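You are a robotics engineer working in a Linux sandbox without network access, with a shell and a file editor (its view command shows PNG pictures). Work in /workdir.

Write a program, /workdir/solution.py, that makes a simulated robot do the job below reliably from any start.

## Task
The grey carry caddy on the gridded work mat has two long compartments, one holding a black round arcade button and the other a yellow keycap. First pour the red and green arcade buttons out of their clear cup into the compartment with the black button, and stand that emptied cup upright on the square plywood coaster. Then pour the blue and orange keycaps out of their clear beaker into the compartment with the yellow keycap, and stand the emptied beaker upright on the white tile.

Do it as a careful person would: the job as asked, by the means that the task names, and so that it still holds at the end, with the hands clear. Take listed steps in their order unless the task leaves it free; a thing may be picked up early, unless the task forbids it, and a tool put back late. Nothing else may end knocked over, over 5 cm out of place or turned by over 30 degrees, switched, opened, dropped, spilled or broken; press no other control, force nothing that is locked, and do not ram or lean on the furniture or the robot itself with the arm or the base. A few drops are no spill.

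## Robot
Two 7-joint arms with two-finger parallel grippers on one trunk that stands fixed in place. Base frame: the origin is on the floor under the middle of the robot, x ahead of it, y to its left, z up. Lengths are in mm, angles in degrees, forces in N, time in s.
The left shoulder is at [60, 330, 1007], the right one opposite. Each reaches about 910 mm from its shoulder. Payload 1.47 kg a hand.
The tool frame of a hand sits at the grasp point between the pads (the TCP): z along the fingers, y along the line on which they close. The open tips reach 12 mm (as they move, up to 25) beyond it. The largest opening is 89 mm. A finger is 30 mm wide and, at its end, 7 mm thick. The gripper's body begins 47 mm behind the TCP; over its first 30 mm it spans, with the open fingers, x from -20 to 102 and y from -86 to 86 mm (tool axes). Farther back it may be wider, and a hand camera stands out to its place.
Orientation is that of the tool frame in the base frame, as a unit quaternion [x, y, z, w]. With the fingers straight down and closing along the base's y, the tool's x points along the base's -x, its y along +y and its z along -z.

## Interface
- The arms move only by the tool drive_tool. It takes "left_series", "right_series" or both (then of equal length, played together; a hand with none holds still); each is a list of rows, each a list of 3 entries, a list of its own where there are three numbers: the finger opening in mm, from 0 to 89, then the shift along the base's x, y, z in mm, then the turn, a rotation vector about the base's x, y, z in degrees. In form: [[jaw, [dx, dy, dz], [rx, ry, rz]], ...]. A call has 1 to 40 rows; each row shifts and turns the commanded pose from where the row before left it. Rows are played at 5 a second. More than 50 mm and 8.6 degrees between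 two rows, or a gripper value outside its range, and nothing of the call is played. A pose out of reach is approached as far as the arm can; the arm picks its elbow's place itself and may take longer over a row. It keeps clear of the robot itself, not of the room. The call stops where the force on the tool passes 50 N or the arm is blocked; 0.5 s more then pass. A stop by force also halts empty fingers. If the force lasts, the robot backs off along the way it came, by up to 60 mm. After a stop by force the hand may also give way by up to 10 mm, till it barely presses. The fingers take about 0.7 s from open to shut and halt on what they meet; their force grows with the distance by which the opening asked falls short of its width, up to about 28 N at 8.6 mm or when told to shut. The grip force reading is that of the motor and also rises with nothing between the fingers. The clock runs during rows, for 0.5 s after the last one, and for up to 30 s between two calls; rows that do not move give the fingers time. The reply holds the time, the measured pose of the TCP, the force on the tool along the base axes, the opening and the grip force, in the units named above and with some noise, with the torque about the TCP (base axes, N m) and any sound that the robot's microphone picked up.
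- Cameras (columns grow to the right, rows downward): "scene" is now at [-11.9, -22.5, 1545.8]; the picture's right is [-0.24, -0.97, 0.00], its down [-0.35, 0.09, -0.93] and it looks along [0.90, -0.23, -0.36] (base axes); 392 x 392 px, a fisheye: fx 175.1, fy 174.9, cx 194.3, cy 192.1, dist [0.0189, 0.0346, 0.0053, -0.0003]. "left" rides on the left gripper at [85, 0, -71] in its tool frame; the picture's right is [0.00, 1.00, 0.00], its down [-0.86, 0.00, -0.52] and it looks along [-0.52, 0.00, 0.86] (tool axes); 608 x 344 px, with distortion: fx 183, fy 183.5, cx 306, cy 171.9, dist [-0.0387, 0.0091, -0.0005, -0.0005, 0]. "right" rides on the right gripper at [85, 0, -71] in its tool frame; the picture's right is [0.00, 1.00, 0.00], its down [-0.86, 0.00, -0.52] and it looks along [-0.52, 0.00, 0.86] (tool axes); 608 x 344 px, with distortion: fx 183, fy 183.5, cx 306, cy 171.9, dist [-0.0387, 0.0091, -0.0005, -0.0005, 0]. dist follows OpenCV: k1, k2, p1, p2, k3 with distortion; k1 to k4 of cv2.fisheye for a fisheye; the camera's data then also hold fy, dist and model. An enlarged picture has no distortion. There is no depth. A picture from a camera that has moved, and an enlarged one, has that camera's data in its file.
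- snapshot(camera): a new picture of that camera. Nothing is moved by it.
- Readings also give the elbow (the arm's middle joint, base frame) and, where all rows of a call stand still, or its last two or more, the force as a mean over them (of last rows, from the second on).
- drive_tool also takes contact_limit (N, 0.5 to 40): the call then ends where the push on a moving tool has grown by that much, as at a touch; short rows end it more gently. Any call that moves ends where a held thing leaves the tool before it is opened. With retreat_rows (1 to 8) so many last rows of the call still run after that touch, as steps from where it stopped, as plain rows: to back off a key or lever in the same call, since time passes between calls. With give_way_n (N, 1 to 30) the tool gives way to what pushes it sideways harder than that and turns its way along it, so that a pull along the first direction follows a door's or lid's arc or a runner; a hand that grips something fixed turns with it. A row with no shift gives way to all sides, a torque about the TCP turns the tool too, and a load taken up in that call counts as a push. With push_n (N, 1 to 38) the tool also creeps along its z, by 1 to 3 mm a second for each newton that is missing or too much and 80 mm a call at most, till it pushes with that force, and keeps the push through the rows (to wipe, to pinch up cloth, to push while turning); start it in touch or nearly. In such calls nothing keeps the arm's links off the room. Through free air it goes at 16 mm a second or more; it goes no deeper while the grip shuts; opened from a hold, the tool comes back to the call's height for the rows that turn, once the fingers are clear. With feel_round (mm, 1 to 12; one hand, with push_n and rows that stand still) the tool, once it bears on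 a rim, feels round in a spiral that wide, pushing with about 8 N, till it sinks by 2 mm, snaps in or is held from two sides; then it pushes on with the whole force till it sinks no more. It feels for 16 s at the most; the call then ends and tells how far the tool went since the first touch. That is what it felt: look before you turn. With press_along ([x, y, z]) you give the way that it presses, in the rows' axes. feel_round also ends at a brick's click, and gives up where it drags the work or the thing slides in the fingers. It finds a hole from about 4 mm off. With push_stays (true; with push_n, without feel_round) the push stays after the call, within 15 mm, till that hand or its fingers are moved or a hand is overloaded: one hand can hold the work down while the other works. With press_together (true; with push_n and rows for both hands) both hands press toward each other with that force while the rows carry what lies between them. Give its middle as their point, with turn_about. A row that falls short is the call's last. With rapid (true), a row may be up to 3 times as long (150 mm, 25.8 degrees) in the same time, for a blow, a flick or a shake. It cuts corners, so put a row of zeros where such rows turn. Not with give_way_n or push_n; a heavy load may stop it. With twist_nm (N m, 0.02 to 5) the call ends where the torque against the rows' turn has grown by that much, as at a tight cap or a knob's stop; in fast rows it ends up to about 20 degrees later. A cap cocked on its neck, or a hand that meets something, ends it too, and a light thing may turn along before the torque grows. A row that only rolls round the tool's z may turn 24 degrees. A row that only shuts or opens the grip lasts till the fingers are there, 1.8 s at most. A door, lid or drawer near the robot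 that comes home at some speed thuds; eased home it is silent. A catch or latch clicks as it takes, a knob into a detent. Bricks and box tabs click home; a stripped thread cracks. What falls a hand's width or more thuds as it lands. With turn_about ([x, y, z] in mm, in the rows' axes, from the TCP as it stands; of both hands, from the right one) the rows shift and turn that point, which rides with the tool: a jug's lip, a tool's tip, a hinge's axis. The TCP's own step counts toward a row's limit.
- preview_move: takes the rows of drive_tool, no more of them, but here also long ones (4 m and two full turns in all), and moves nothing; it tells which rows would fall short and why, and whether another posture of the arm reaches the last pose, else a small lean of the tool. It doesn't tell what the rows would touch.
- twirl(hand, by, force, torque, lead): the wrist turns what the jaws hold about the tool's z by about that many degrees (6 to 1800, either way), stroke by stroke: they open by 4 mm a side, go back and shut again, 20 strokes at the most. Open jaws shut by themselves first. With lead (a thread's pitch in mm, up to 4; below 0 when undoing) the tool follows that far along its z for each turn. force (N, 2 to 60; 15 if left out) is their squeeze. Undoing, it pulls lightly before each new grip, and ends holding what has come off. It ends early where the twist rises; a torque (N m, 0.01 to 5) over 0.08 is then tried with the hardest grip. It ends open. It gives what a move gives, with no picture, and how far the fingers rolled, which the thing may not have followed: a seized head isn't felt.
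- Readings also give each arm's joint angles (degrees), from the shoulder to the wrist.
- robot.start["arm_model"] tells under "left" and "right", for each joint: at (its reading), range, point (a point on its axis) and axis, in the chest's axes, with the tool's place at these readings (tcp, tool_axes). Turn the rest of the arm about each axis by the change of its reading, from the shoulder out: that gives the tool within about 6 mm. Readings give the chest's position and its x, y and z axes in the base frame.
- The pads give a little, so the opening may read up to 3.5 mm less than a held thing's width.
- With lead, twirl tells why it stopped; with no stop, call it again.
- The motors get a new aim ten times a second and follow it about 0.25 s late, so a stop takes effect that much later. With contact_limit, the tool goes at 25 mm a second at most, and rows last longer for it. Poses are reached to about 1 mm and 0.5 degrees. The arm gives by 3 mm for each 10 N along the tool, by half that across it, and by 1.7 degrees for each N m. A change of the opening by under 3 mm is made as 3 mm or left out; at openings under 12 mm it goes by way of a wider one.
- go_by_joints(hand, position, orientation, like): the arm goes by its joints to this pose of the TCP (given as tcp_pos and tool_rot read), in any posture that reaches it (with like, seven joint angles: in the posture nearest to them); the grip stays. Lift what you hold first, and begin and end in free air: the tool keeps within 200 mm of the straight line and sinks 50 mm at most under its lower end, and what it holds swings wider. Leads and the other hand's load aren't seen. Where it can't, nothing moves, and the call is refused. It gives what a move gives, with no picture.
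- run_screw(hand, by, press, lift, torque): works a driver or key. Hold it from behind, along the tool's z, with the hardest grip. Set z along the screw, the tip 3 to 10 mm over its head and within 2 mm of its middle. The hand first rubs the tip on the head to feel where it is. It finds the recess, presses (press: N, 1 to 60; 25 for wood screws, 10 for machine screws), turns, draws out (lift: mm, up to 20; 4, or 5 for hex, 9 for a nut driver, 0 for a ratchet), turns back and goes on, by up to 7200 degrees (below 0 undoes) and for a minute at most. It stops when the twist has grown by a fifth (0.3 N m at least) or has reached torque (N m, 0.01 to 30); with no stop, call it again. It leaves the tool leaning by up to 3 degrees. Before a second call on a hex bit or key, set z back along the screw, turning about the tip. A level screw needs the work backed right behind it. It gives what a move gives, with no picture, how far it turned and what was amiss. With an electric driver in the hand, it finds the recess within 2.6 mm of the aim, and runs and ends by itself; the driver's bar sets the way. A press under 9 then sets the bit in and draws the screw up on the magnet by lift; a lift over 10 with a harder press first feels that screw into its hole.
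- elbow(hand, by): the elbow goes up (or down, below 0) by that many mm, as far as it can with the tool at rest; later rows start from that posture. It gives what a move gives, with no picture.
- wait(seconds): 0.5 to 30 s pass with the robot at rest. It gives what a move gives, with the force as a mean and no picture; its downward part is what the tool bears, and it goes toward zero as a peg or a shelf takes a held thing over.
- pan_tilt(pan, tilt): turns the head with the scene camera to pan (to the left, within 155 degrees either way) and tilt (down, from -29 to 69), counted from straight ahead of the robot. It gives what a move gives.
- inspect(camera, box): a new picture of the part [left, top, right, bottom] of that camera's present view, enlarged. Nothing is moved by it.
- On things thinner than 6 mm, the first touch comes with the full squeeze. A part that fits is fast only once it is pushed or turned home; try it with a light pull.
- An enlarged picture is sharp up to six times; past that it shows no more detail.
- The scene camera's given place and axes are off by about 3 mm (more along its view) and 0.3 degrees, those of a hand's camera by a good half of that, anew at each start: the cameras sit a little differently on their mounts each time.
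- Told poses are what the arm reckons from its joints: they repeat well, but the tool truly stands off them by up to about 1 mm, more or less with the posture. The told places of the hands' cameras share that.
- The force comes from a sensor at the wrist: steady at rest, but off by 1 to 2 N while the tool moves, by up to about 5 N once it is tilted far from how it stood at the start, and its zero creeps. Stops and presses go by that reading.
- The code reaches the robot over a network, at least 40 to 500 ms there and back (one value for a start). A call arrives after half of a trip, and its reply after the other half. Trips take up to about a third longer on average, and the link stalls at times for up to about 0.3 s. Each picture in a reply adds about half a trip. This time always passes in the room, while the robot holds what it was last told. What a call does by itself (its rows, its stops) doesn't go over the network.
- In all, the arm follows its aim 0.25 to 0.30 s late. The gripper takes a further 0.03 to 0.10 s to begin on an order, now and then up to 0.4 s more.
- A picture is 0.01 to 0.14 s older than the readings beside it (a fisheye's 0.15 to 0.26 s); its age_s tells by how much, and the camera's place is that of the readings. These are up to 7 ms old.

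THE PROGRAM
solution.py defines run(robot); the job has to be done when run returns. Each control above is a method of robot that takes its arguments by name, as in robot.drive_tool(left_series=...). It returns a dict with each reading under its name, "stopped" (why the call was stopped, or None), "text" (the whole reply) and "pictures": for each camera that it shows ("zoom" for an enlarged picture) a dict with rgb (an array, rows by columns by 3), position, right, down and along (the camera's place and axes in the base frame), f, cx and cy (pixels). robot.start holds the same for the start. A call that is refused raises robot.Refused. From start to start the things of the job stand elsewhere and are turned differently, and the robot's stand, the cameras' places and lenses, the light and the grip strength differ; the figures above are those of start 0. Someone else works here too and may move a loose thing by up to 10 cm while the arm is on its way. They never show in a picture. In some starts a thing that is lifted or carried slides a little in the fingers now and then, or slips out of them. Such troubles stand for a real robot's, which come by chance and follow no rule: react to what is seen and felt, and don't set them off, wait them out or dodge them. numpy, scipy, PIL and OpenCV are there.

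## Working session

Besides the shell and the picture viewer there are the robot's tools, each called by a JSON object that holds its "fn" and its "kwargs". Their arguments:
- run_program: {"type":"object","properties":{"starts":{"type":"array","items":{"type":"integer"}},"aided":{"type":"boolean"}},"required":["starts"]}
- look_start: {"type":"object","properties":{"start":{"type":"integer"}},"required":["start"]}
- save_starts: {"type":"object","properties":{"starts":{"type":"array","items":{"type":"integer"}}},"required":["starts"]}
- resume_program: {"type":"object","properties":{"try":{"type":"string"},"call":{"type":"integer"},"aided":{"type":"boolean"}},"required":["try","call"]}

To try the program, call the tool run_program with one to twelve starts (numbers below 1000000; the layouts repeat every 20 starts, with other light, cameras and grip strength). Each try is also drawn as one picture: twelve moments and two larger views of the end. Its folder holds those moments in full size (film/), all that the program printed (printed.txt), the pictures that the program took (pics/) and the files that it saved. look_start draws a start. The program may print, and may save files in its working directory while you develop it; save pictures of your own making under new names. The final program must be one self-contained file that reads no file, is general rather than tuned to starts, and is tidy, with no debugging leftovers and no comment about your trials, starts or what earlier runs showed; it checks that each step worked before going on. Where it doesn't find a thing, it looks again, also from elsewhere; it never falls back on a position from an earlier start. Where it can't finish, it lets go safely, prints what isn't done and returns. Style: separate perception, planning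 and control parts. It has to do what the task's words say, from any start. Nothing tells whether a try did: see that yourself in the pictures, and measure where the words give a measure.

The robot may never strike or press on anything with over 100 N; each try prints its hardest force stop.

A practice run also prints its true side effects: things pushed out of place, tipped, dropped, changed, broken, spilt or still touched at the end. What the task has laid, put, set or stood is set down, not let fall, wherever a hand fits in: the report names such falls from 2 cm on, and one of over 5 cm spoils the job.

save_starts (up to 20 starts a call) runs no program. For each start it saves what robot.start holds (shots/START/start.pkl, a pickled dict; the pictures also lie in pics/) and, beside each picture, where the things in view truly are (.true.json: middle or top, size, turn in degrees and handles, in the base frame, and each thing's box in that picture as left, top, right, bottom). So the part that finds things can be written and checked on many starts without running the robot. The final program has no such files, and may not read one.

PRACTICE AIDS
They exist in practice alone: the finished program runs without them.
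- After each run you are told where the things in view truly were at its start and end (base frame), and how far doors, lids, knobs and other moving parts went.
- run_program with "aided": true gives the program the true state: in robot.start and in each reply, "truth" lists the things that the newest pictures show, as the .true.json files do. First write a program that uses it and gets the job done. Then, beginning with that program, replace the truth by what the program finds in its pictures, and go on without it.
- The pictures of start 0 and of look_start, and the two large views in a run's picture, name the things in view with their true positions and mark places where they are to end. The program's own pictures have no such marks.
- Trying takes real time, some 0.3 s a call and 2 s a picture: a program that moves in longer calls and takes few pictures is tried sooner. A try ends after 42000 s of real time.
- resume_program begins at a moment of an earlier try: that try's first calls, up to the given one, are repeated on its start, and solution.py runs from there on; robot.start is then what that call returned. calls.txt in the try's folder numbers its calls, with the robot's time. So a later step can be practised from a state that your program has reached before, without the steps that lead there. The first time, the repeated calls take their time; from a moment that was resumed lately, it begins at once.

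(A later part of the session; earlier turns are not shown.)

```bash
cd /workdir; cat src/b_see.py
```

```text
# ======================================================================================
# Perception
# ======================================================================================

REACH_LOW, REACH_HIGH = np.array([300.0, -800.0]), np.array([1100.0, 800.0])
FINGER_ROW, PALM_ROW = 0.57, 0.86   # shares of a hand camera's picture above the fingers and above the palm
OUT_OF_SIGHT = -1000.0


def lattice(*ranges):
    return np.stack(np.meshgrid(*ranges, indexing="ij"), axis=-1).reshape(-1, len(ranges))


def span(reach, step):
    return np.arange(-reach, reach + step / 2, step)


def ramp(values, start, width):
    return np.clip((values - start) / width, 0.0, 1.0)


def blurred(image, sigma):
    return cv2.GaussianBlur(image, (0, 0), sigma)


def slopes(image):
    """An image's derivatives along its columns and along its rows."""
    return cv2.Sobel(image, cv2.CV_32F, 1, 0, scale=0.125), cv2.Sobel(image, cv2.CV_32F, 0, 1, scale=0.125)


def white_balanced(rgb):
    """The picture with its greyish parts made grey."""
    low, high = rgb.min(axis=2), rgb.max(axis=2)
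    greyish = rgb[(low > 0.8 * high) & (low > 60.0) & (high < 245.0)]
    if len(greyish) < 500:
        return rgb
    return rgb / np.median(greyish / greyish.mean(axis=1, keepdims=True), axis=0)


class View:
    """A picture together with the camera that took it."""

    def __init__(self, picture, on_hand=False):
        self.rgb = white_balanced(np.asarray(picture["rgb"], np.float32))
        self.eye = np.array(picture["position"], float)
        self.axes = np.column_stack([picture["right"], picture["down"], picture["along"]])
        self.focal = np.array([picture["f"], picture.get("fy", picture["f"])])
        self.middle = np.array([picture["cx"], picture["cy"]])
        self.distortion = picture.get("dist", [0.0] * 5)
        rows = np.linspace(0.0, 1.0, len(self.rgb))[:, None] * np.full(self.rgb.shape[1], on_hand)
        self.free, self.off_palm = (rows < FINGER_ROW).astype(np.float32), (rows < PALM_ROW).astype(np.float32)
        self.shade = np.log(self.rgb.mean(axis=2) + 12.0)

    def project(self, points):
        """Pixels (column, row) of points; those out of sight land far outside the picture."""
        own = (points - self.eye) @ self.axes
        depth = np.maximum(own[..., 2], 1e-3)
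        x, y = own[..., 0] / depth, own[..., 1] / depth
        square = np.minimum(x * x + y * y, 6.0)
        k1, k2, p1, p2, k3 = self.distortion
        gain = 1.0 + square * (k1 + square * (k2 + square * k3))
        bent = np.stack([x * gain + 2 * p1 * x * y + p2 * (square + 2 * x * x),
                         y * gain + 2 * p2 * x * y + p1 * (square + 2 * y * y)], axis=-1)
        return np.where(square[..., None] < 6.0, bent * self.focal + self.middle, OUT_OF_SIGHT).astype(np.float32)

    def box(self, points):
        """The part of the picture that holds the points."""
        pixels, size = self.project(points), self.rgb.shape[1::-1]
        return np.clip([pixels.min(axis=0), pixels.max(axis=0)], 0, size).astype(int).ravel().tolist()

    def covered(self, points):
        """A mask of the part of the picture that the points span."""
        pixels, mask = self.project(points).astype(np.int32), np.zeros_like(self.free)
        in_sight = pixels[pixels[:, 0] != OUT_OF_SIGHT]
        return cv2.fillConvexPoly(mask, cv2.convexHull(in_sight), 1.0) if len(in_sight) else mask


def sampled(image, pixels):
    """An image's values at a table of pixels, zero outside it."""
    return cv2.remap(image, pixels, None, cv2.INTER_LINEAR, borderMode=cv2.BORDER_CONSTANT)


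class Grid:
    """Level points at even spacing: x grows with the row and y with the column."""

    def __init__(self, z, step, near=None, reach=0.0):
        low, high = (REACH_LOW, REACH_HIGH) if near is None else (near[:2] - reach, near[:2] + reach)
        x, y = np.meshgrid(*(np.arange(low[k], high[k] + step / 2, step) for k in (0, 1)), indexing="ij")
        self.step, self.points = step, np.stack([x, y, np.full_like(x, z)], axis=-1)

    def seen_from_above(self, view, image, mask):
        """An image of the view, redrawn on the grid, and where that lies within the mask."""
        pixels = view.project(self.points)
        valid = cv2.erode((sampled(mask, pixels) > 0.999).astype(np.float32), np.ones((5, 5), np.uint8))
        return cv2.remap(image, pixels, None, cv2.INTER_LINEAR, borderMode=cv2.BORDER_REPLICATE), valid

    def along_outline(self, image, offsets, weights=1.0):
        """For each grid point, the weighted mean of the image at the given level offsets from it."""
        half = int(np.abs(offsets).max() / self.step) + 1
        kernel = np.zeros((2 * half + 1, 2 * half + 1), np.float32)
        np.add.at(kernel, tuple(np.rint(offsets[:, :2] / self.step).astype(int).T + half), weights / len(offsets))
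        return cv2.filter2D(image, -1, kernel, borderType=cv2.BORDER_CONSTANT)

    def best(self, scores):
        """The place and the value of the highest score."""
        return self.points[np.unravel_index(scores.argmax(), scores.shape)], float(scores.max())


# ---- the bench


def fine_pattern(grid, view):
    shade, valid = grid.seen_from_above(view, blurred(view.shade, grid.step / 5.0), view.free)
    detail = blurred(shade, 0.8) - blurred(shade, 2.5)
    return valid * detail / np.sqrt(blurred(detail * detail, 5.0) + 4e-4)


def find_table(pairs):
    """The height of the bench: the level on which the two views of each pair show the same pattern."""
    def agreement(z, step):
        grid = Grid(z, step)
        return sum((fine_pattern(grid, first) * fine_pattern(grid, second)).mean() for first, second in pairs)

    rough = max(np.arange(600.0, 1000.0, 8.0), key=lambda z: agreement(z, 5.0))
    return float(max(rough + span(8.0, 1.0), key=lambda z: agreement(z, 2.5)))


# ---- the caddy


def rim_side(half_length, half_width):
    """Points along the side of the rim that lies `half_length` out along x, and the outward direction at each."""
    straight = half_width - Caddy.CORNER
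    along = span(straight + Caddy.CORNER * np.pi / 4, 5.0)
    on_straight = np.clip(along, -straight, straight)
    angle = (along - on_straight) / Caddy.CORNER
    outward = np.column_stack([np.cos(angle), np.sin(angle)])
    return lattice([half_length - Caddy.CORNER], on_straight) + Caddy.CORNER * outward, outward


def turned(points, yaw):
    return points @ turn_matrix(yaw * UP)[:2, :2].T


def bright_lines(grid, view):
    """Narrow bright lines on the grid, as the cosine and sine of twice the direction across them."""
    shade, valid = grid.seen_from_above(view, view.shade, view.off_palm)
    along_y, along_x = slopes(blurred(shade, 3.5 / grid.step))
    (xy, xx), yy = slopes(along_x), slopes(along_y)[0]
    lines = np.stack([yy - xx, -2 * xy]) * (4.0 / grid.step) ** 2
    return valid * (xx + yy < 0) * lines / (np.linalg.norm(lines, axis=0) + 0.03)


def match_rim(views, grid, yaws, known):
    """The best place, score and yaw. The sides' scores are multiplied, so that all four have to show."""
    def side_score(points, outward, out):
        offsets, (x, y) = turned(points, out), turned(outward, out).T
        score = grid.along_outline(cosines, offsets, x * x - y * y) + grid.along_outline(sines, offsets, 2 * x * y)
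        return np.maximum(score, 0.0) + 0.02

    lines = np.mean([bright_lines(grid, view) for view in views], axis=0, dtype=np.float32)
    cosines, sines = (blurred(part, 0.7) for part in lines)
    sides = 2 * [rim_side(Caddy.HALF_LENGTH, Caddy.HALF_WIDTH), rim_side(Caddy.HALF_WIDTH, Caddy.HALF_LENGTH)]
    matches = []
    for yaw in yaws:
        scores = [side_score(*side, yaw + 90.0 * k) for k, side in enumerate(sides)]
        unmoved = known is not None and known.lies_at(grid.points, yaw)
        matches.append(grid.best(np.prod(scores, axis=0) ** 0.25 * (1.0 + 0.5 * unmoved)) + (yaw,))
    return max(matches, key=lambda match: match[1])


def find_caddy(views, table, known=None):
    """The caddy, found by the bright bead of its rim: the known one unless it has clearly moved; None if not seen."""
    z = table + Caddy.RIM - 2.0
    centre, _, yaw = match_rim(views, Grid(z, 4.0), np.arange(-90.0, 90.0, 3.0), known)
    centre, score, yaw = match_rim(views, Grid(z, 2.0, centre, 240.0), yaw + span(2.0, 0.5), known)
    DEBUG['score'] = score
    if score < 0.22:
        return None
    return known if known is not None and known.lies_at(centre, yaw) else Caddy((centre[0], centre[1], table), yaw)


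# ---- the pads


def pad_evidence(grid, view, pad):
    """On the grid: the direction in which it turns brighter, and how much it has the pad's colour."""
    rgb, valid = grid.seen_from_above(view, view.rgb, view.free)
    along_y, along_x = slopes(blurred(np.log(rgb[..., 0] + 12.0), 0.8))
    rise = np.stack([along_x, along_y])
    warmth = (rgb[..., 0] - rgb[..., 2]) / (rgb[..., 0] + 20.0)
    warm = ramp(warmth, 0.1, 0.1)
    colour = ramp(rgb[..., 0], 90.0, 40.0) * (warm if pad.colour == "wood" else 1.0 - warm)
    return valid * rise / (np.linalg.norm(rise, axis=0) + 0.08), valid * colour


def match_pad(view, pad, caddy, grid, yaws):
    """The best place, score and yaw. The clearest side is left out, so that a mere edge or corner counts little."""
    rise, colour = pad_evidence(grid, view, pad)
    inside = cv2.blur(colour, (int(0.6 * pad.side / grid.step) | 1,) * 2)
    weight = (0.2 + 0.8 * inside) * ~caddy.surrounds(grid.points)
    edge = pad.side * lattice((0.5,), span(0.46, 0.04))
    matches = []
    for yaw in yaws:
        sides = np.array([grid.along_outline(np.tensordot(-heading(out)[:2], rise, 1), turned(edge, out))
                          for out in yaw + np.arange(0.0, 360.0, 90.0)])
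        edges = (sides.sum(axis=0) - sides.max(axis=0)) / 3
        matches.append(grid.best(edges * weight) + (yaw,))
    return max(matches, key=lambda match: match[1])


def find_pad(views, pad, caddy, near=None):
    """The middle of a pad's top, found as a bright square of its size and colour; None if it is not seen."""
    z, found = caddy.centre[2] + pad.thickness, []
    for view in views:
        centre, _, yaw = match_pad(view, pad, caddy, Grid(z, 4.0, near, 200.0), np.arange(0.0, 90.0, 5.0))
        found.append(match_pad(view, pad, caddy, Grid(z, 1.5, centre, pad.side), yaw + span(4.0, 1.0)))
    centre, score, _ = max(found, key=lambda match: match[1])
    DEBUG['score'] = [round(f[1], 2) for f in found]
    expected = near is not None and level_gap(centre, near) < 25.0
    return centre if score > (0.2 if expected else 0.45) else None


# ---- the loose pieces

Colour = namedtuple("Colour", "hue spread saturation")
COLOURS = {"red": Colour(358.0, 16.0, 0.11), "green": Colour(128.0, 38.0, 0.09), "blue": Colour(230.0, 18.0, 0.27),
           "orange": Colour(16.0, 11.0, 0.36), "yellow": Colour(48.0, 12.0, 0.3)}


def colour_share(view, colour):
    """For each pixel, from 0 to 1: how clearly it has the colour."""
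    hue, saturation, value = cv2.split(cv2.cvtColor(blurred(view.rgb, 0.7), cv2.COLOR_RGB2HSV))
    nearness = 1.0 - np.abs((hue - colour.hue + 180.0) % 360.0 - 180.0) / colour.spread
    return ramp(nearness, -0.2, 0.4) * ramp(saturation, colour.saturation, 0.1) * ramp(value, 35.0, 25.0)


def contents_evidence(view, vessel, grid):
    """For each of the vessel's pieces and each place of its foot, from 0 to 1: how clearly the piece shows in it."""
    size = int(2 * (vessel.foot - 6.0) / grid.step) | 1
    disc = cv2.getStructuringElement(cv2.MORPH_ELLIPSE, (size, size))
    pixels = view.project(grid.points + vessel.piece_height * UP)
    evidence = []
    for colour in vessel.contents:
        share = sampled(colour_share(view, COLOURS[colour]) * view.free, pixels)
        spots = blurred(share, 4.0 / grid.step) - 1.5 * blurred(share, 22.0 / grid.step)
        evidence.append(cv2.dilate(np.clip(spots / 0.3, 0.0, 1.0), disc).ravel())
    return evidence


# ---- the vessels

FLANK_POINTS, RIM_POINTS = 14, 28
PART_WEIGHTS = (0.22, 0.22, 0.22, 0.34)   # of the flanks, the thin rim and the thick foot, which shows most clearly


def edge_field(view, sigma):
    """Edge strength from 0 to 1, as the cosine and sine of twice the direction across the edge."""
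    across, down = slopes(blurred(np.log(view.rgb + 30.0), 0.6))
    xx, yy, xy = (blurred(product.mean(axis=2), sigma) for product in (across * across, down * down, across * down))
    energy = xx + yy + 1e-9
    strength = np.sqrt(energy) / (np.sqrt(energy) + 0.025)
    return np.stack([xx - yy, 2 * xy], axis=-1) * (view.off_palm * strength / energy)[..., None]


def vessel_outline(vessel, feet, axes, eye):
    """Points and directions of the lines that a vessel shows to an eye: its flanks, rim and foot."""
    feet, axes = np.broadcast_arrays(feet[:, None], axes[:, None])
    eye_height = np.sum((eye - feet) * axes, axis=-1, keepdims=True)
    sideways = eye - feet - eye_height * axes
    front = unit(sideways)
    beside = np.cross(axes, front)
    flare = (vessel.rim - vessel.foot) / vessel.height
    cos = np.clip((vessel.foot + flare * eye_height) / np.linalg.norm(sideways, axis=-1, keepdims=True), -1.0, 1.0)
    heights = np.linspace(0.06, 0.94, FLANK_POINTS)[:, None] * vessel.height
    lines = []
    for side in (-1.0, 1.0):
        out = cos * front + side * np.sqrt(1.0 - cos * cos) * beside
        lines.append((feet + heights * axes + (vessel.foot + flare * heights) * out, axes + flare * out))
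    for height, radius, angle in ((vessel.height, vessel.rim, np.arange(RIM_POINTS) * 2 * np.pi / RIM_POINTS),
                                  (0.5, vessel.foot, np.linspace(-1.1, 1.1, 16)),
                                  (3.0, vessel.foot - 2.0, np.pi + np.linspace(-1.1, 1.1, 10))):
        cos, sin = np.cos(angle)[:, None], np.sin(angle)[:, None]
        lines.append((feet + height * axes + radius * (cos * front + sin * beside), cos * beside - sin * front))
    lines = [np.broadcast_arrays(*line) for line in lines]
    return tuple(np.concatenate(part, axis=1) for part in zip(*lines))


def outline_support(view, field, vessel, feet, axes):
    """For each pose of the vessel and each point of its outline: how well the picture's edge there follows it."""
    points, directions = vessel_outline(vessel, feet, axes, view.eye)
    pixels = view.project(points)
    x, y = np.moveaxis(view.project(points + 0.5 * directions) - pixels, -1, 0)
    edges = sampled(field, pixels)
    return ((y * y - x * x) * edges[..., 0] - 2 * x * y * edges[..., 1]) / (x * x + y * y + 1e-9)


def outline_scores(view, field, vessel, feet, axes=UP[None]):
    return outline_support(view, field, vessel, feet, axes).mean(axis=1)


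def lying_scores(views, fields, vessel, feet, axis):
    """Scores for a vessel on its side. Those of its parts are multiplied, so that no mere line passes for it."""
    support = np.mean([outline_support(view, field, vessel, feet, axis[None])
                       for view, field in zip(views, fields)], axis=0)
    parts = np.split(support, np.cumsum([FLANK_POINTS, FLANK_POINTS, RIM_POINTS]), axis=1)
    DEBUG['parts'] = np.array([part.mean(axis=1) for part in parts]).T
    return np.prod([np.maximum(part.mean(axis=1), 0.02) ** weight for part, weight in zip(parts, PART_WEIGHTS)], axis=0)


def fit_standing(views, vessel, feet, preference=0.0):
    """The foot, near one of the given ones and on its level, whose outline fits the views best, and its scores."""
    def scores(places, sigma):
        return np.array([outline_scores(view, edge_field(view, sigma), vessel, places) for view in views])

    rough = feet[np.argmax(scores(feet, 1.5).mean(axis=0) + preference)]
    nearby = rough + lattice(span(8.0, 1.0), span(8.0, 1.0), span(4.0, 2.0))
    fine = scores(nearby, 0.8)
    best = fine.mean(axis=0).argmax()
    return np.append(nearby[best, :2], rough[2]), fine[:, best]


def find_filled(views, vessel, table, near=None):
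    """The middle of a standing vessel's foot, by the pieces in it and its outline; None if it is not seen."""
    grid = Grid(table, 3.0, near, 150.0)
    feet = grid.points.reshape(-1, 3)
    pieces = np.array([contents_evidence(view, vessel, grid) for view in views])
    together = np.sqrt((pieces.mean(axis=0) + 0.02).prod(axis=0))
    likely = np.argsort(-together)[:600]
    foot, outline = fit_standing(views, vessel, feet[likely], 0.5 * together[likely])
    shown = pieces[..., np.linalg.norm(feet - foot, axis=1) < 12.0].max(axis=(0, 2)) > 0.4
    DEBUG['score'] = (round(float(pieces[..., np.linalg.norm(feet - foot, axis=1) < 12.0].max(axis=(0, 2)).min()), 2), round(float(outline.max()), 2))
    seen = (shown.all() and outline.max() > 0.2) or (shown.any() and near is not None and outline.max() > 0.33)
    return foot if seen else None


def find_standing(views, vessel, near, reach):
    """The middle of a standing vessel's foot, by its outline alone; None if it is not seen within the reach."""
    foot, outline = fit_standing(views, vessel, Grid(near[2], 3.0, near, reach).points.reshape(-1, 3))
    DEBUG['score'] = (1.0, round(float(outline.mean()), 2)); DEBUG['each'] = outline.round(2)
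    return foot if outline.mean() > 0.32 else None


def fit_lying(views, vessel, ground, most_pitch=0.0):
    """The pose of the foot of a vessel on its side, over one of the ground points, that fits best, and its score.

    Its ends are told apart by the taper, and by the thick foot showing more clearly than the thin rim.
    """
    def best_fit(places, attitudes, fields):
        fits = []
        for azimuth, pitch in attitudes:
            frame = lying_frame(vessel, azimuth, pitch)
            rise = (vessel.rim + vessel.foot + vessel.height * np.sin(np.radians(abs(pitch)))) / 2
            feet = places + rise * UP - vessel.height / 2 * frame[:, 2]
            scores = lying_scores(views, fields, vessel, feet, frame[:, 2])
            fits.append((Pose(feet[scores.argmax()], frame), scores.max(), places[scores.argmax()], (azimuth, pitch)))
        return max(fits, key=lambda fit: fit[1])

    def sector_fit(azimuths):
        *_, place, attitude = best_fit(ground, lattice(azimuths, span(most_pitch, 16.0)), soft)
        places = place + lattice(span(7.5, 1.5), span(7.5, 1.5), span(4.0, 2.0))
        return best_fit(places, attitude + lattice(span(8.0, 2.0), span(most_pitch / 2, 4.0)), sharp)

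    soft, sharp = ([edge_field(view, sigma) for view in views] for sigma in (1.8, 0.8))
    fits = [sector_fit(azimuths) for azimuths in np.arange(-30.0, 330.0, 10.0).reshape(6, -1)]
    DEBUG['both'] = [round(float(f[1]), 2) for f in fits]; _b = max(fits, key=lambda fit: fit[1]); DEBUG['score'] = (1.0, round(float(_b[1]), 2)); DEBUG['az'] = float(_b[3][0] % 360), float(_b[3][1]); DEBUG['parts'] = [lying_scores(views, sharp, vessel, _b[0].p[None], _b[0].R[:, 2]), DEBUG['parts']][1].astype(float).round(2).tolist()
    return max(fits, key=lambda fit: fit[1])[:2]


def find_lying(views, vessel, caddy, near, reach):
    """The pose of the foot of a vessel that lies on the bench; None if it is not seen within the reach."""
    points = Grid(caddy.centre[2], 5.0, near, reach).points
    beside_caddy = points[~caddy.surrounds(points, 20.0)]
    if not len(beside_caddy):
        return None
    pose, score = fit_lying(views, vessel, beside_caddy)
    return pose if score > 0.3 else None


def find_hold(view, vessel, hand, hold):
    """The pose of the held vessel in the tool frame, which changes as it slides and swivels in the fingers."""
    usual = usual_hold(vessel)
    grip = usual.p + (vessel.height - GRIP_DEPTH) * usual.R[:, 2]
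    change = np.zeros(4)
    for sigma, reaches, steps in ((1.5, (27.0, 2.0, 27.0, 20.0), (3.0, 2.0, 3.0, 2.5)),
                                  (0.8, (3.0, 1.0, 3.0, 3.0), (1.0, 1.0, 1.0, 1.0))):
        changes = change + lattice(*map(span, reaches, steps))
        turns = turn_matrix(changes[:, 3:] * (0.0, 1.0, 0.0))
        feet, axes = grip + changes[:, :3] + turns @ (usual.p - grip), turns @ usual.R[:, 2]
        scores = outline_scores(view, edge_field(view, sigma), vessel, hand.p + feet @ hand.R.T, axes @ hand.R.T)
        slide, swivel = np.linalg.norm(feet - hold.p, axis=1), np.linalg.norm(axes - hold.R[:, 2], axis=1)
        best = np.argmax(scores - 0.002 * slide - 0.2 * swivel)
        change = changes[best]
    DEBUG['score'] = round(float(scores[best]), 2); DEBUG['change'] = change
    return Pose(feet[best], turns[best] @ usual.R)


def holds_pieces(view, vessel, load):
    """Whether a piece lies on the bottom of the upright vessel in the hand."""
    wall = vessel_rings(vessel, 24, (0.0, (vessel.piece_height + 8.0) / vessel.height)) * (0.85, 0.85, 1.0)
    bottom = view.covered(load.p + wall @ load.R.T)
    shares = [np.average(colour_share(view, COLOURS[colour]), weights=bottom) for colour in vessel.contents]
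    DEBUG['share'] = np.round(shares, 3)
    return max(shares) > 0.012


# ---- what lies in the caddy


def on_floor(view, image, caddy, side):
    """An image of the view, redrawn on a compartment's floor with a pixel for each mm, where that is in sight."""
    own = lattice(span(162.0, 1.0), side * (58.0 + span(52.0, 1.0)), [Caddy.FLOOR + 8.0]).reshape(325, 105, 3)
    eye = caddy.to_own(view.eye)
    at_rim = own + (eye - own) * (Caddy.RIM - own[..., 2:]) / (eye[2] - own[..., 2:])
    in_sight = (Caddy.beyond_rim(at_rim) < -Caddy.BEAD) & (side * at_rim[..., 1] > Caddy.DIVIDER_HALF_WIDTH)
    return sampled(image, view.project(caddy.to_base(own))), in_sight


def piece_evidence(view, caddy, side, colour):
    """From 0 to 1: how clearly a piece of the colour lies in a compartment."""
    if colour == "black":
        shade, in_sight = on_floor(view, view.shade, caddy, side)
        around = cv2.morphologyEx(blurred(shade, 2.0), cv2.MORPH_CLOSE, np.ones((41, 41), np.uint8))
        share = ramp(around - shade, 0.3, 0.3)
    else:
        against_grey = COLOURS[colour]._replace(saturation=0.18)
        share, in_sight = on_floor(view, colour_share(view, against_grey), caddy, side)
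    return float(blurred(share * in_sight, 5.0).max())


def find_in_compartment(views, vessel, caddy, side):
    """The pose of the foot of a vessel that stands or lies in a compartment; None if it is not seen there."""
    def floor(step):
        return caddy.to_base(lattice(span(132.0, step), side * (62.0 + span(21.0, step)), [Caddy.FLOOR]))

    foot, outline = fit_standing(views, vessel, floor(3.0))
    lying, score = fit_lying(views, vessel, floor(6.0), most_pitch=16.0)
    DEBUG['standing'] = outline.round(2)
    if max(outline.mean(), score) < 0.35:
        return None
    return lying if score > outline.mean() else Pose(foot, np.eye(3))


def find_black_side(views, caddy):
    """The side (1 or -1) with the black button, the yellow keycap being on the other; None if unclear."""
    def evidence(side, colour):
        return max(piece_evidence(view, caddy, side, colour) for view in views)

    lead = sum(side * (evidence(side, "black") - evidence(side, "yellow")) for side in (1, -1))
    DEBUG['score'] = round(lead, 2)
    return int(np.sign(lead)) if abs(lead) > 0.6 else None
```

```bash
cd /workdir; sed -n 1,330p src/d_control.py
```

```text
# ======================================================================================
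# Control
# ======================================================================================

ATTEMPTS = 5            # how often a single step is tried
RECOVERIES = 12         # how often a task is taken up again after a trouble
PREVIEWS = 40           # how many planned paths are put to the robot before a move is given up
SQUEEZE = 16.0          # how far under a vessel's width the fingers are told to close
LEAST_DEPTH = 6.0       # a vessel held nearer to its rim than this is put down and gripped anew
TOUCH = 3.0             # the push, in N, that counts as a touch
SEARCH_REACH = 170.0    # how far round a place a fallen vessel is looked for
HEAD_BOX = [96, 96, 296, 296]
CLOSE_LOOKS = ((55.0, 15.0), (68.0, 15.0), (50.0, -35.0), (50.0, 65.0))   # elevation, and turn toward the middle
LOOK_PLACES = (-120.0, -10.0)   # places along a compartment from which a hand looks into it
Vantage = namedtuple("Vantage", "pan tilt ahead inward")
VANTAGES = (Vantage(0.0, 45.0, 0.0, 0.0), Vantage(20.0, 40.0, 0.0, 180.0),
            Vantage(-20.0, 40.0, 120.0, -60.0), Vantage(0.0, 58.0, -60.0, -150.0))


class Trouble(Exception):
    """A step did not go as it should."""


class Lost(Trouble):
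    """A thing was not seen from anywhere."""


class Link:
    """The robot, together with its latest readings."""

    def __init__(self, robot):
        self.robot, self.readings, self.at_rest = robot, dict(robot.start), True

    def call(self, control, **arguments):
        try:
            reply = getattr(self.robot, control)(**arguments)
        except self.robot.Refused as refusal:
            raise Trouble(f"{control} was refused: {refusal}") from refusal
        self.readings.update(reply)
        self.at_rest = control in ("wait", "snapshot", "inspect")
        return reply

    def pictures(self, control, **arguments):
        """Pictures are older than the camera's place that comes with them, so a motion has to die away first."""
        if not self.at_rest:
            self.call("wait", seconds=0.5)
        return self.call(control, **arguments)["pictures"]

    def view(self, camera):
        return View(self.pictures("snapshot", camera=camera)[camera], camera != "scene")

    def enlarged(self, camera, box):
        return View(self.pictures("inspect", camera=camera, box=box)["zoom"])


class Hand:
    """One arm with its gripper and camera."""

    def __init__(self, link, side):
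        self.link, self.side, self.arm = link, side, Arm(link.robot.start, side)
        self.jaw, self.vessel, self.hold, self.width = OPEN, None, None, None

    def reading(self, name):
        return self.link.readings[f"{self.side}_{name}"]

    @property
    def pose(self):
        return Pose(np.array(self.reading("tcp_pos")), Rotation.from_quat(self.reading("tool_rot")).as_matrix())

    @property
    def load(self):
        """The pose of the held vessel's foot."""
        return Pose(self.pose.p + self.pose.R @ self.hold.p, self.pose.R @ self.hold.R)

    @property
    def grips(self):
        return -12.0 < self.reading("opening") - self.width < 5.0 and self.reading("opening") > self.jaw + 3.0

    @property
    def secure(self):
        """Whether the vessel is held upright in the usual way, and by more than its very rim."""
        axis = self.hold.R[:, 2]
        usual = axis @ usual_hold(self.vessel).R[:, 2] > 0.9
        return is_upright(self.load) and usual and self.vessel.height + self.hold.p @ axis >= LEAST_DEPTH

    @property
    def parked(self):
        return np.linalg.norm(self.pose.p - lookout_pose(self.arm).p) < 20.0

    def planner(self, scene):
        balls = load_balls(self.vessel, self.hold) if self.vessel else hand_balls(OPEN)
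        return Planner(self.arm, scene, self.pose, self.reading("joint angles"), balls)

    def rows(self, path, step, turn_step):
        rows = []
        for first, second in itertools.pairwise([self.pose] + path):
            shift, twist = second.p - first.p, turn_between(first.R, second.R)
            count = int(max(np.linalg.norm(shift) / step, np.linalg.norm(twist) / turn_step)) + 1
            rows += [[self.jaw, (shift / count).tolist(), (twist / count).tolist()]] * count
        return rows

    def move(self, path, step=30.0, turn_step=6.0, **options):
        """Drive through the poses with the load kept in hand; returns why it stopped early, if it did."""
        rows, stopped = self.rows(path, step, turn_step), None
        while rows and not stopped:
            stopped = self.link.call("drive_tool", **{f"{self.side}_series": rows[:40]}, **options)["stopped"]
            rows = rows[40:]
            if self.vessel and not self.grips:
                name, self.vessel = self.vessel.name, None
                raise Trouble(f"the {name} is no longer between the fingers")
        return stopped

    def follow(self, path, **options):
        """Drive through the poses, and make sure that the last is reached."""
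        stopped = self.move(path, **options)
        if stopped:
            raise Trouble(f"the {self.side} hand was stopped ({stopped})")
        if np.linalg.norm(self.pose.p - path[-1].p) > 12.0:
            raise Trouble(f"the {self.side} hand fell short of its aim")

    def feel_way(self, path):
        """Drive slowly through the poses, where nothing ought to be touched."""
        self.follow(path, step=8.0, contact_limit=TOUCH + 2.0)

    def reachable(self, paths):
        """The first of the ranked paths that the robot itself finds in reach."""
        for path in paths[:PREVIEWS]:
            rows = self.rows(path, 250.0, 60.0)
            if "every row is in reach" in self.link.call("preview_move", **{f"{self.side}_series": rows})["text"]:
                return path
        raise Trouble(f"there is no free way for the {self.side} hand")

    def go_by_joints(self, pose):
        self.link.call("go_by_joints", hand=self.side, position=pose.p.tolist(),
                       orientation=Rotation.from_matrix(pose.R).as_quat().tolist(),
                       like=self.arm.easy_posture(pose).tolist())

    def centre_wrist(self):
        """Roll the hand to the middle of its last joint's range."""
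        roll = -self.arm.inward * self.reading("joint angles")[-1]
        self.follow([Pose(self.pose.p, self.pose.R @ turn_matrix(roll * UP))])

    def set_jaw(self, opening):
        self.jaw = opening
        self.link.call("drive_tool", **{f"{self.side}_series": [[opening, [0.0] * 3, [0.0] * 3]] * 3})

    def grip(self, vessel, hold):
        self.width = gripped_width(vessel, hold)
        self.set_jaw(self.width - SQUEEZE)
        if not self.grips:
            raise Trouble(f"the fingers did not close on the {vessel.name}")
        self.vessel, self.hold = vessel, hold

    def let_go(self):
        """Open the fingers and draw them back the way they point."""
        self.vessel = None
        self.set_jaw(OPEN)
        if self.reading("opening") < OPEN - 4.0:
            self.set_jaw(OPEN)
        self.move([backed_off(self.pose, STAND_OFF)], step=15.0)

    def view(self):
        return self.link.view(self.side)

    def view_of(self, points):
        """An enlarged picture that holds the points."""
        return self.link.enlarged(self.side, self.view().box(points))

    def view_with_load(self):
        """A picture, from which the vessel's seat in the fingers is measured anew."""
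        view = self.view()
        self.hold = find_hold(view, self.vessel, self.pose, self.hold)
        return view

    def check_hold(self):
        self.view_with_load()
        if not self.secure:
            raise Trouble(f"the {self.vessel.name} has slid too far in the fingers")


class Job:
    """The steps of the job, each with its check."""

    def __init__(self, robot):
        self.link, self.scene = Link(robot), Scene()
        self.hands = [Hand(self.link, side) for side in ("left", "right")]
        self.poured, self.stood, self.origins = set(), set(), {}

    # ---- looking round

    def overview(self, vantage):
        """Pictures of the bench from the head and from each parked hand."""
        self.link.call("pan_tilt", pan=vantage.pan, tilt=vantage.tilt)
        views = [self.link.enlarged("scene", HEAD_BOX)]
        for hand in (hand for hand in self.hands if hand.parked):
            if vantage.ahead or vantage.inward:
                hand.move([lookout_pose(hand.arm, vantage.ahead, vantage.inward)])
            views.append(hand.view())
            if not hand.parked:
                hand.move([lookout_pose(hand.arm)])
        return views

    def search(self, name, finder, first=()):
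        """What the finder finds, in the first sets of views or else from one vantage after another."""
        for views in itertools.chain(first, map(self.overview, VANTAGES)):
            found = finder(views)
            if found is not None:
                return found
        raise Lost(f"the {name} was not found")

    def locate_caddy(self, first=()):
        table, known = self.scene.table, self.scene.caddy
        self.scene.caddy = self.search("caddy", lambda views: find_caddy(views, table, known), first)

    def locate_pad(self, pad, first=()):
        self.scene.pads[pad] = self.search(pad.name, lambda views: find_pad(views, pad, self.scene.caddy), first)

    def locate_filled(self, vessel, first=()):
        table = self.scene.table
        self.scene.vessels[vessel] = self.search(vessel.name, lambda views: find_filled(views, vessel, table), first)

    def locate_compartments(self, views):
        """Tell the compartments apart, by the head's view or else by looking into each with a hand."""
        caddy = self.scene.caddy
        black = find_black_side(views, caddy)
        if black is None:
            black = find_black_side([self.look_into(side, LOOK_PLACES[0]) for side in (1, -1)], caddy)
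        if black is None:
            raise Trouble("the black button and the yellow keycap were not found in the caddy")
        self.scene.compartments = {"black": black, "yellow": -black}

    def look_into(self, side, along):
        """An enlarged picture of a compartment's floor."""
        caddy = self.scene.caddy
        hand = self.hand_for(caddy.to_base((0.0, side * Caddy.HALF_WIDTH, 0.0)))
        hand.follow(hand.reachable(hand.planner(self.scene).to_compartment_view(side, along)))
        corners = caddy.to_base(lattice((-170.0, 170.0), (0.0, side * 120.0), (0.0, 30.0)))
        view = hand.view_of(corners)
        self.park(hand)
        return view

    def close_views(self, hand, point, reach=None):
        """Close views of what is at a point, from one side after another, each taken when it is asked for.

        With a reach, they are enlarged to show that much of the bench round the point.
        """
        target = point + 35.0 * UP
        for elevation, offset in CLOSE_LOOKS:
            try:
                path = hand.reachable(hand.planner(self.scene).to_close_view(target, elevation, offset))
            except Trouble:
                continue
            hand.follow(path)
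            yield hand.view_of(circle(target, reach)) if reach else hand.view()

    def survey(self):
        """Measure the bench's height and find all things of the job."""
        pairs = []
        for hand in self.hands:
            hand.go_by_joints(lookout_pose(hand.arm, inward=180.0))
            inner = hand.view()
            hand.follow([lookout_pose(hand.arm)])
            pairs.append((inner, hand.view()))
        self.scene.table = find_table(pairs)
        self.link.call("pan_tilt", pan=VANTAGES[0].pan, tilt=VANTAGES[0].tilt)
        views = [self.link.enlarged("scene", HEAD_BOX), *pairs[0], *pairs[1]]
        self.locate_caddy([views])
        for task in TASKS:
            self.locate_filled(task.vessel, [views])
            self.locate_pad(task.pad, [views])
        self.locate_compartments(views[:1])

    def hand_for(self, point):
        return self.hands[0 if point[1] > self.scene.caddy.centre[1] else 1]

    def park(self, hand):
        """Take an empty hand up and away, to its lookout."""
        if not hand.parked:
            lookout = lookout_pose(hand.arm)
            hand.move([at_height(hand.pose, max(hand.pose.p[2], lookout.p[2] - 60.0))])
            try:
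                hand.go_by_joints(lookout)
            except Trouble:
                hand.move([Pose(lookout.p, hand.pose.R)])
                hand.go_by_joints(lookout)

    # ---- picking up

    def sight(self, hand, vessel, aim):
        """Where the hand sees a standing vessel: at first by its pieces, once it has been handled by its outline."""
        if vessel in self.origins:
            foot = find_standing([hand.view()], vessel, aim, 30.0)
        else:
            foot = find_filled([hand.view()], vessel, self.scene.table, aim)
        if foot is None:
            raise Trouble(f"the {vessel.name} is not where it was")
        return foot

    def approach(self, hand, vessel):
        """Bring the open fingers round the vessel, looking on the way; False if it was not where expected."""
        aim = self.scene.vessels[vessel]
        *way_there, grasp = hand.reachable(hand.planner(self.scene).to_grasp(vessel))
        hand.follow(way_there)
        for way, tolerance in ((STAND_OFF, 25.0), (55.0, 9.0), (0.0, 9.0)):
            if way < STAND_OFF:
                hand.feel_way([backed_off(grasp, way)])
            foot = self.scene.vessels[vessel] = self.sight(hand, vessel, aim)
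            if level_gap(foot, aim) > tolerance:
                hand.follow([backed_off(grasp, STAND_OFF)], step=15.0)
                return False
            grasp, aim = shifted(grasp, foot - aim), foot
        return True

    def search_compartment(self, hand, task):
        """The pose of a vessel that stands or lies in its compartment; None if it is not seen there."""
        side = self.scene.compartments[task.marker]
        self.park(hand)
        views = [self.look_into(side, along) for along in LOOK_PLACES]
        return find_in_compartment(views, task.vessel, self.scene.caddy, side)

    def search_bench(self, hand, task):
        """The pose of a vessel that stands or lies on the bench, from looks at it from all sides; None if not seen."""
        vessel, caddy = task.vessel, self.scene.caddy
        for place in (self.scene.vessels[vessel], self.origins[vessel], self.scene.pads[task.pad]):
            views = list(self.close_views(hand, place, SEARCH_REACH))
            if not views:
                continue
            foot = find_standing(views, vessel, place, SEARCH_REACH)
            if foot is not None:
                return Pose(foot, np.eye(3))
```

```bash
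cd /workdir; sed -n 330,580p src/d_control.py; cat src/fault_s.py; cat build.sh
```

```text
                return Pose(foot, np.eye(3))
            lying = find_lying(views, vessel, caddy, place, SEARCH_REACH)
            if lying is not None:
                middle = lying.p + vessel.height / 2 * lying.R[:, 2] - vessel.rim * UP
                views += self.close_views(hand, middle, 0.75 * SEARCH_REACH)
                lying = find_lying(views, vessel, caddy, middle, 60.0)
            if lying is not None:
                return lying
        return None

    def find_loose(self, hand, task):
        """The pose of a vessel that has left the fingers, looked for first where it was last known to be."""
        searches = [self.search_bench, self.search_compartment]
        if self.scene.caddy.surrounds(self.scene.vessels[task.vessel]):
            searches.reverse()
        for search in searches:
            found = search(hand, task)
            if found is not None:
                return found
        raise Lost(f"the {task.vessel.name} is seen neither on the bench nor in its compartment")

    def rescue(self, hand, vessel, stray):
        """Pick up a vessel that lies on its side or is in the caddy, and put it where it stood at first."""
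        hand.centre_wrist()
        planner = hand.planner(self.scene)
        if self.scene.caddy.surrounds(stray.p) and not is_upright(stray):
            *way, lifted = hand.reachable(planner.to_fish_out(vessel, stray))
        else:
            *way, lifted, _ = hand.reachable(planner.to_rescue(vessel, stray, self.origins[vessel]))
        hand.follow(way[:ROUTE_POSES])
        hand.feel_way(way[ROUTE_POSES:])
        hand.grip(vessel, hold_of(stray, way[-1]))
        del self.scene.vessels[vessel]
        hand.follow([lifted], step=10.0)
        self.withdraw(hand)

    def retrieve(self, hand, task):
        """Find a vessel that has left the fingers, and rescue it till it is seen standing on the bench."""
        for _ in range(ATTEMPTS):
            found = self.find_loose(hand, task)
            self.scene.vessels[task.vessel] = found.p
            self.park(hand)
            if is_upright(found) and not self.scene.caddy.surrounds(found.p):
                return
            self.rescue(hand, task.vessel, found)
        raise Trouble(f"the {task.vessel.name} could not be stood up")

    def pick_up(self, hand, task):
        vessel = task.vessel
        if vessel in self.origins:
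            self.retrieve(hand, task)
        if not any(self.approach(hand, vessel) for _ in range(ATTEMPTS)):
            raise Trouble(f"the {vessel.name} could not be reached")
        hand.grip(vessel, usual_hold(vessel))
        self.origins.setdefault(vessel, self.scene.vessels.pop(vessel))
        hand.follow([shifted(hand.pose, 40.0 * UP)], step=10.0)
        hand.check_hold()

    # ---- pouring

    def carry(self, hand, leg):
        """Follow a part of a path; False if the caddy or the vessel's seat turn out to have changed."""
        caddy, hold = self.scene.caddy, hand.hold
        hand.follow(leg)
        hand.check_hold()
        self.locate_caddy()
        return self.scene.caddy is caddy and np.linalg.norm(hand.hold.p - hold.p) < 8.0

    def bring_over(self, hand, task, tilt):
        """Carry the vessel over its compartment; returns the poses that tip it, the present one first."""
        side = self.scene.compartments[task.marker]
        for _ in range(ATTEMPTS):
            path = hand.reachable(hand.planner(self.scene).to_pour(task.vessel, hand.hold, side, tilt))
            if self.carry(hand, path[:1]) and self.carry(hand, path[1:3]):
                return path[2:]
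        raise Trouble(f"the {task.vessel.name} could not be brought over its compartment")

    def tip(self, hand, poses, shakes):
        """Tip the vessel through the poses, and back the same way from wherever it got."""
        try:
            hand.follow(poses[1:], turn_step=4.0)
            if shakes:
                hand.follow([shifted(poses[-1], -12.0 * hand.load.R[:, 2]), poses[-1]] * shakes)
            self.link.call("wait", seconds=1.0)
        finally:
            if hand.vessel:
                upright = hand.load.R[2, 2]
                passed = [pose for pose in poses[1:] if (pose.R @ hand.hold.R)[2, 2] > upright + 0.05]
                hand.follow(passed[::-1] + poses[:1])

    def pour(self, hand, task):
        for tilt, shakes in ((125, 0), (140, 3), (125, 6)):
            self.tip(hand, self.bring_over(hand, task, tilt), shakes)
            if not holds_pieces(hand.view_with_load(), task.vessel, hand.load):
                self.poured.add(task)
                return
        raise Trouble(f"a piece stays in the {task.vessel.name}")

    def missing_pieces(self, task):
        """The colours of the poured pieces that looks into the compartment do not show."""
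        side, missing = self.scene.compartments[task.marker], task.vessel.contents
        for along in LOOK_PLACES:
            if missing:
                view = self.look_into(side, along)
                missing = [colour for colour in missing if piece_evidence(view, self.scene.caddy, side, colour) < 0.1]
        return missing

    # ---- setting down

    def hover_over(self, hand, pad):
        """Bring the vessel just over the pad's middle; False if the pad was not where expected."""
        aim = self.scene.pads[pad]
        path = hand.reachable(hand.planner(self.scene).to_set_down(hand.hold, aim))
        hand.follow(path[:-1])
        spot = find_pad([hand.view_with_load()], pad, self.scene.caddy, aim)
        if spot is None or level_gap(spot, aim) > 15.0:
            hand.follow([backed_off(hand.pose, 70.0)], step=15.0)
            self.locate_pad(pad, [[hand.view_with_load()]])
            return False
        self.scene.pads[pad] = spot
        hand.follow([pose_holding(hand.hold, spot + CARRY_GAP * UP, azimuth_of(path[-1]))], step=15.0)
        return True

    def set_down(self, hand, spot, leeway):
        """Lower the vessel till it touches, at most `leeway` earlier than expected, and only then let go."""
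        vessel, above = hand.vessel, hand.pose
        touched = hand.move([shifted(above, -(CARRY_GAP + 15.0) * UP)], step=2.0, contact_limit=TOUCH)
        if not touched or hand.load.p[2] > spot[2] + leeway:
            hand.follow([above], step=15.0)
            raise Trouble(f"the {vessel.name} did not touch down where it should")
        self.scene.vessels[vessel] = spot
        hand.let_go()

    def stand(self, hand, task):
        if not any(self.hover_over(hand, task.pad) for _ in range(ATTEMPTS)):
            raise Trouble(f"the {task.pad.name} could not be reached")
        self.set_down(hand, self.scene.pads[task.pad], 12.0)
        self.confirm_standing(hand, task, [hand.view()])

    def confirm_standing(self, hand, task, first=()):
        """Make sure that the vessel is seen upright and wholly on its pad."""
        scene, vessel, pad = self.scene, task.vessel, task.pad
        self.stood.discard(task)
        for view in itertools.chain(first, self.close_views(hand, scene.pads[pad])):
            spot = find_pad([view], pad, scene.caddy, scene.pads[pad])
            if spot is not None:
                scene.pads[pad] = spot
            foot = find_standing([view], vessel, scene.pads[pad], 30.0)
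            if foot is not None and level_gap(foot, scene.pads[pad]) < pad.side / 2 - vessel.foot:
                scene.vessels[vessel] = foot
                self.stood.add(task)
                return
        raise Trouble(f"the {vessel.name} is not seen standing on the {pad.name}")

    # ---- the whole job

    def advance(self, hand, task):
        """Take the steps of a task that are still to be taken."""
        if task in self.stood:
            self.confirm_standing(hand, task)
        else:
            if not hand.vessel:
                self.pick_up(hand, task)
            if task not in self.poured:
                self.pour(hand, task)
            self.stand(hand, task)
        self.park(hand)

    def recover(self, hand, task):
        """After a trouble: get the hand clear, and look again at what may have changed."""
        if hand.vessel and hand.secure:
            hand.move([shifted(hand.pose, 30.0 * UP)], step=15.0)
        else:
            if not hand.vessel and task.vessel not in self.scene.vessels:
                self.scene.vessels[task.vessel] = np.append(hand.load.p[:2], self.scene.table)
            self.withdraw(hand)
        self.locate_caddy()
        if task.vessel not in self.origins:
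            self.locate_filled(task.vessel)

    def do(self, task):
        """Do a task or, if it is done already, make sure that its vessel still stands."""
        hand = self.hand_for(self.scene.vessels[task.vessel])
        for troubles in itertools.count():
            try:
                if troubles:
                    self.recover(hand, task)
                return self.advance(hand, task)
            except Trouble as trouble:
                if troubles == RECOVERIES or isinstance(trouble, Lost):
                    raise
                print(f"Trying again, because {trouble}.")

    def put_back(self, hand):
        """Put the held vessel where it stood at first: upright or, if its hold doesn't allow that, on its side."""
        vessel, hold, spot = hand.vessel, hand.hold, self.origins[hand.vessel]
        if not is_upright(hand.load) and can_stand(hold):
            hand.follow(hand.reachable(hand.planner(self.scene).to_upright(hold, spot)))
        planner = hand.planner(self.scene)
        paths = planner.to_set_down(hold, spot) if is_upright(hand.load) else planner.to_lay_down(vessel, hold, spot)
        hand.follow(hand.reachable(paths)[:-1])
        self.set_down(hand, spot, CARRY_GAP + 10.0)

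    def withdraw(self, hand):
        """Put back what the hand still holds, and take the hand away."""
        if hand.vessel:
            self.put_back(hand)
        elif not hand.parked:
            hand.let_go()
        self.park(hand)

    def lay_down(self, hand):
        """The last resort: lower what the hand holds onto whatever is below, and take the hand away."""
        if hand.vessel:
            hand.move([at_height(hand.pose, self.scene.table)], step=2.0, contact_limit=TOUCH)
            hand.let_go()
        self.park(hand)

    def give_up(self):
        for hand, way_out in itertools.product(self.hands, (self.withdraw, self.lay_down)):
            try:
                way_out(hand)
            except Trouble as trouble:
                print(f"The {hand.side} hand is not clear yet, because {trouble}.")

    def report(self):
        for task in TASKS:
            if task not in self.poured:
                print(f"Not done: pouring the {task.vessel.name} into the compartment with the {task.marker} piece.")
            if task not in self.stood:
                print(f"Not done: standing the {task.vessel.name} on the {task.pad.name}.")


def run(robot):
    job = Job(robot)
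    try:
        job.survey()
        for task in TASKS:
            job.do(task)
            for colour in job.missing_pieces(task):
                print(f"Not done: the {colour} piece is not seen in the compartment with the {task.marker} one.")
        for task in TASKS[:-1]:
            job.do(task)
    except Trouble as trouble:
        print(f"Giving up, because {trouble}.")
        job.give_up()
    job.report()

# ---- resume harness: the emptied vessel is already in its compartment
def run(robot):
    global REC
    REC = Recorder(robot)
    job = Job(REC); sc = job.scene
    task = TASKS[1] if robot.start['time_s'] > 240 else TASKS[0]
    real = Job.locate_filled
    Job.locate_filled = lambda job, vessel, first=(): real(job, vessel, first) if vessel is BEAKER and task is TASKS[0] else None
    try:
        job.survey()
        Job.locate_filled = real
        side = sc.compartments[task.marker]
        job.origins = {task.vessel: sc.caddy.to_base((-45.0, side * 275.0, 0.0))}
        sc.vessels[task.vessel] = sc.caddy.to_base((0.0, side * 110.0, 0.0))
        if task is TASKS[1]: sc.vessels[CUP] = sc.pads[COASTER]
        job.poured.add(task)
        job.do(task); job.report()
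    except Trouble as t: print('gave up', t); job.give_up()
    finally: REC.log.close()
RECOVERIES = 2
_fish = Planner.to_fish_out
def fish(self, vessel, stray):
    c = self.scene.caddy; paths = _fish(self, vessel, stray)
    print('STRAY', c.to_own(stray.p + vessel.height / 2 * stray.R[:, 2]).round(), 'az', round(azimuth_of(stray)), 'slope', round(np.degrees(np.arcsin(stray.R[2, 2]))), len(paths), 'paths')
    if paths: print('  best', c.to_own(paths[0][-2].p).round(), paths[0][-2].R[:, 2].round(2), paths[0][-2].R[:, 1].round(2))
    return paths
Planner.to_fish_out = fish
#!/bin/bash
# build.sh dev|final [fault file]
cd /workdir
case $1 in
 dev) cat src/a_head.py src/b_see.py src/c_plan.py src/d_control.py src/z_dev.py $2 > solution.py;;
 final) cat src/a_head.py src/b_see.py src/c_plan.py src/d_control.py | grep -v '^ *DEBUG\[' > solution.py;;
esac
python3 -c "import solution"
```

```bash
cd /workdir; ls runs | tail -15; for s in 140 142; do echo == $s; cat runs/053_start$s/printed.txt; wc -l runs/053_start$s/calls.txt; done; sed -n 38,75p runs/053_start140/calls.txt | cut -c1-200; cat src/z_dev.py
```

```text
050_start3
051_start4
052_start1
053_start135
053_start136
053_start137
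053_start138
053_start139
053_start140
053_start141
053_start142
053_start143
053_start144
053_start145
053_start146
== 140
Trying again, because the cup is no longer between the fingers.
Trying again, because there is no free way for the right hand.
Trying again, because there is no free way for the right hand.
Trying again, because there is no free way for the right hand.
Trying again, because the right hand fell short of its aim.
Trying again, because there is no free way for the right hand.
Trying again, because there is no free way for the right hand.
Trying again, because there is no free way for the right hand.
Trying again, because there is no free way for the right hand.
Trying again, because there is no free way for the right hand.
Trying again, because there is no free way for the right hand.
Trying again, because there is no free way for the right hand.
Giving up, because there is no free way for the right hand.
Not done: pouring the cup into the compartment with the black piece.
Not done: standing the cup on the coaster.
Not done: pouring the beaker into the compartment with the yellow piece.
Not done: standing the beaker on the tile.
541 runs/053_start140/calls.txt
== 142
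Trying again, because the cup is no longer between the fingers.
Giving up, because the cup is seen neither on the bench nor in its compartment.
Not done: pouring the cup into the compartment with the black piece.
Not done: standing the cup on the coaster.
Not done: pouring the beaker into the compartment with the yellow piece.
Not done: standing the beaker on the tile.
173 runs/053_start142/calls.txt
38 91.8 s drive_tool
39 93.1 s wait
40 93.4 s snapshot
41 96.1 s pan_tilt
42 97.4 s wait
43 97.7 s inspect
44 98.2 s snapshot
45 112.5 s drive_tool
46 113.9 s drive_tool
47 115.7 s wait
48 118.6 s drive_tool
49 120.2 s drive_tool
50 122.4 s drive_tool
51 124.1 s drive_tool
52 128.4 s go_by_joints
53 129.7 s pan_tilt
54 131.0 s wait
55 131.3 s inspect
56 131.8 s snapshot
57 132.3 s snapshot
58 138.4 s preview_move
59 144.1 s drive_tool
60 145.4 s wait
61 145.7 s snapshot
62 146.2 s inspect
63 147.7 s drive_tool
64 150.6 s go_by_joints
65 151.2 s preview_move
66 158.4 s drive_tool
67 159.7 s wait
68 160.0 s snapshot
69 160.6 s inspect
70 161.9 s drive_tool
71 165.8 s go_by_joints
72 188.2 s preview_move
73 193.0 s drive_tool
74 194.3 s wait
75 194.7 s snapshot

# ---- development wrapper
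import json, sys, traceback
TRUTH = {}
class Recorder:
    def __init__(s, robot):
        s.r, s.start, s.Refused, s.n = robot, robot.start, robot.Refused, 0
        s.log = open('log.jsonl', 'w'); s.note(robot.start)
    def note(s, rep):
        for t in rep.get('truth') or []:
            if t['name'] == 'caddy':
                both = sorted([u for u in rep['truth'] if u['name'] == 'caddy'], key=lambda u: u['top'][1])
                if len(both) == 2: TRUTH['caddy'] = dict(enumerate(both))
            else: TRUTH[t['name']] = t
    def __getattr__(s, name):
        def call(**kw):
            s.n += 1
            stack = [f'{f.name}:{f.lineno}' for f in traceback.extract_stack()[:-2] if f.filename == __file__ or 'solution' in f.filename]
            try: rep = getattr(s.r, name)(**kw)
            except s.Refused as e:
                s.log.write(json.dumps(dict(n=s.n, call=name, stack=stack, refused=str(e))) + '\n'); s.log.flush(); raise
            s.note(rep)
            d = {k: v for k, v in rep.items() if k not in ('pictures', 'text')}
            d['extra'] = [l for l in rep['text'].split('\n') if not l.startswith(('left_', 'right_', 'chest', 'head', 'time_s', 'stopped')) and 'joints allow' not in l]
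            d.update(n=s.n, call=name, stack=stack, args={k: (len(v) if 'series' in k else v) for k, v in kw.items()}, cams=list(rep.get('pictures') or {}))
            s.log.write(json.dumps(d, default=lambda o: np.asarray(o).tolist()) + '\n'); s.log.flush()
            return rep
        return call
DEBUG = {}
def _traced(name):
    f = globals()[name]
    def g(*a, **k):
        DEBUG.clear(); r = f(*a, **k)
        v = r.p if isinstance(r, Pose) else np.r_[r.centre, r.yaw] if isinstance(r, Caddy) else r
        what = [getattr(x, 'name', x) for x in a if isinstance(x, (Vessel, Pad, str, int))]
        REC.log.write(json.dumps(dict(n=REC.n, call='see', fn=name, what=what, result=v, debug=DEBUG, stack=[], args={}), default=lambda o: np.asarray(o).tolist()) + '\n')
        return r
    globals()[name] = g
for _n in ('find_table', 'find_caddy', 'find_pad', 'find_filled', 'find_standing', 'find_in_compartment', 'find_lying', 'find_hold', 'holds_pieces', 'find_black_side', 'piece_evidence'): _traced(_n)
_run = run
def run(robot):
    global REC
    REC = Recorder(robot)
    try: _run(REC)
    finally: REC.log.close()
```

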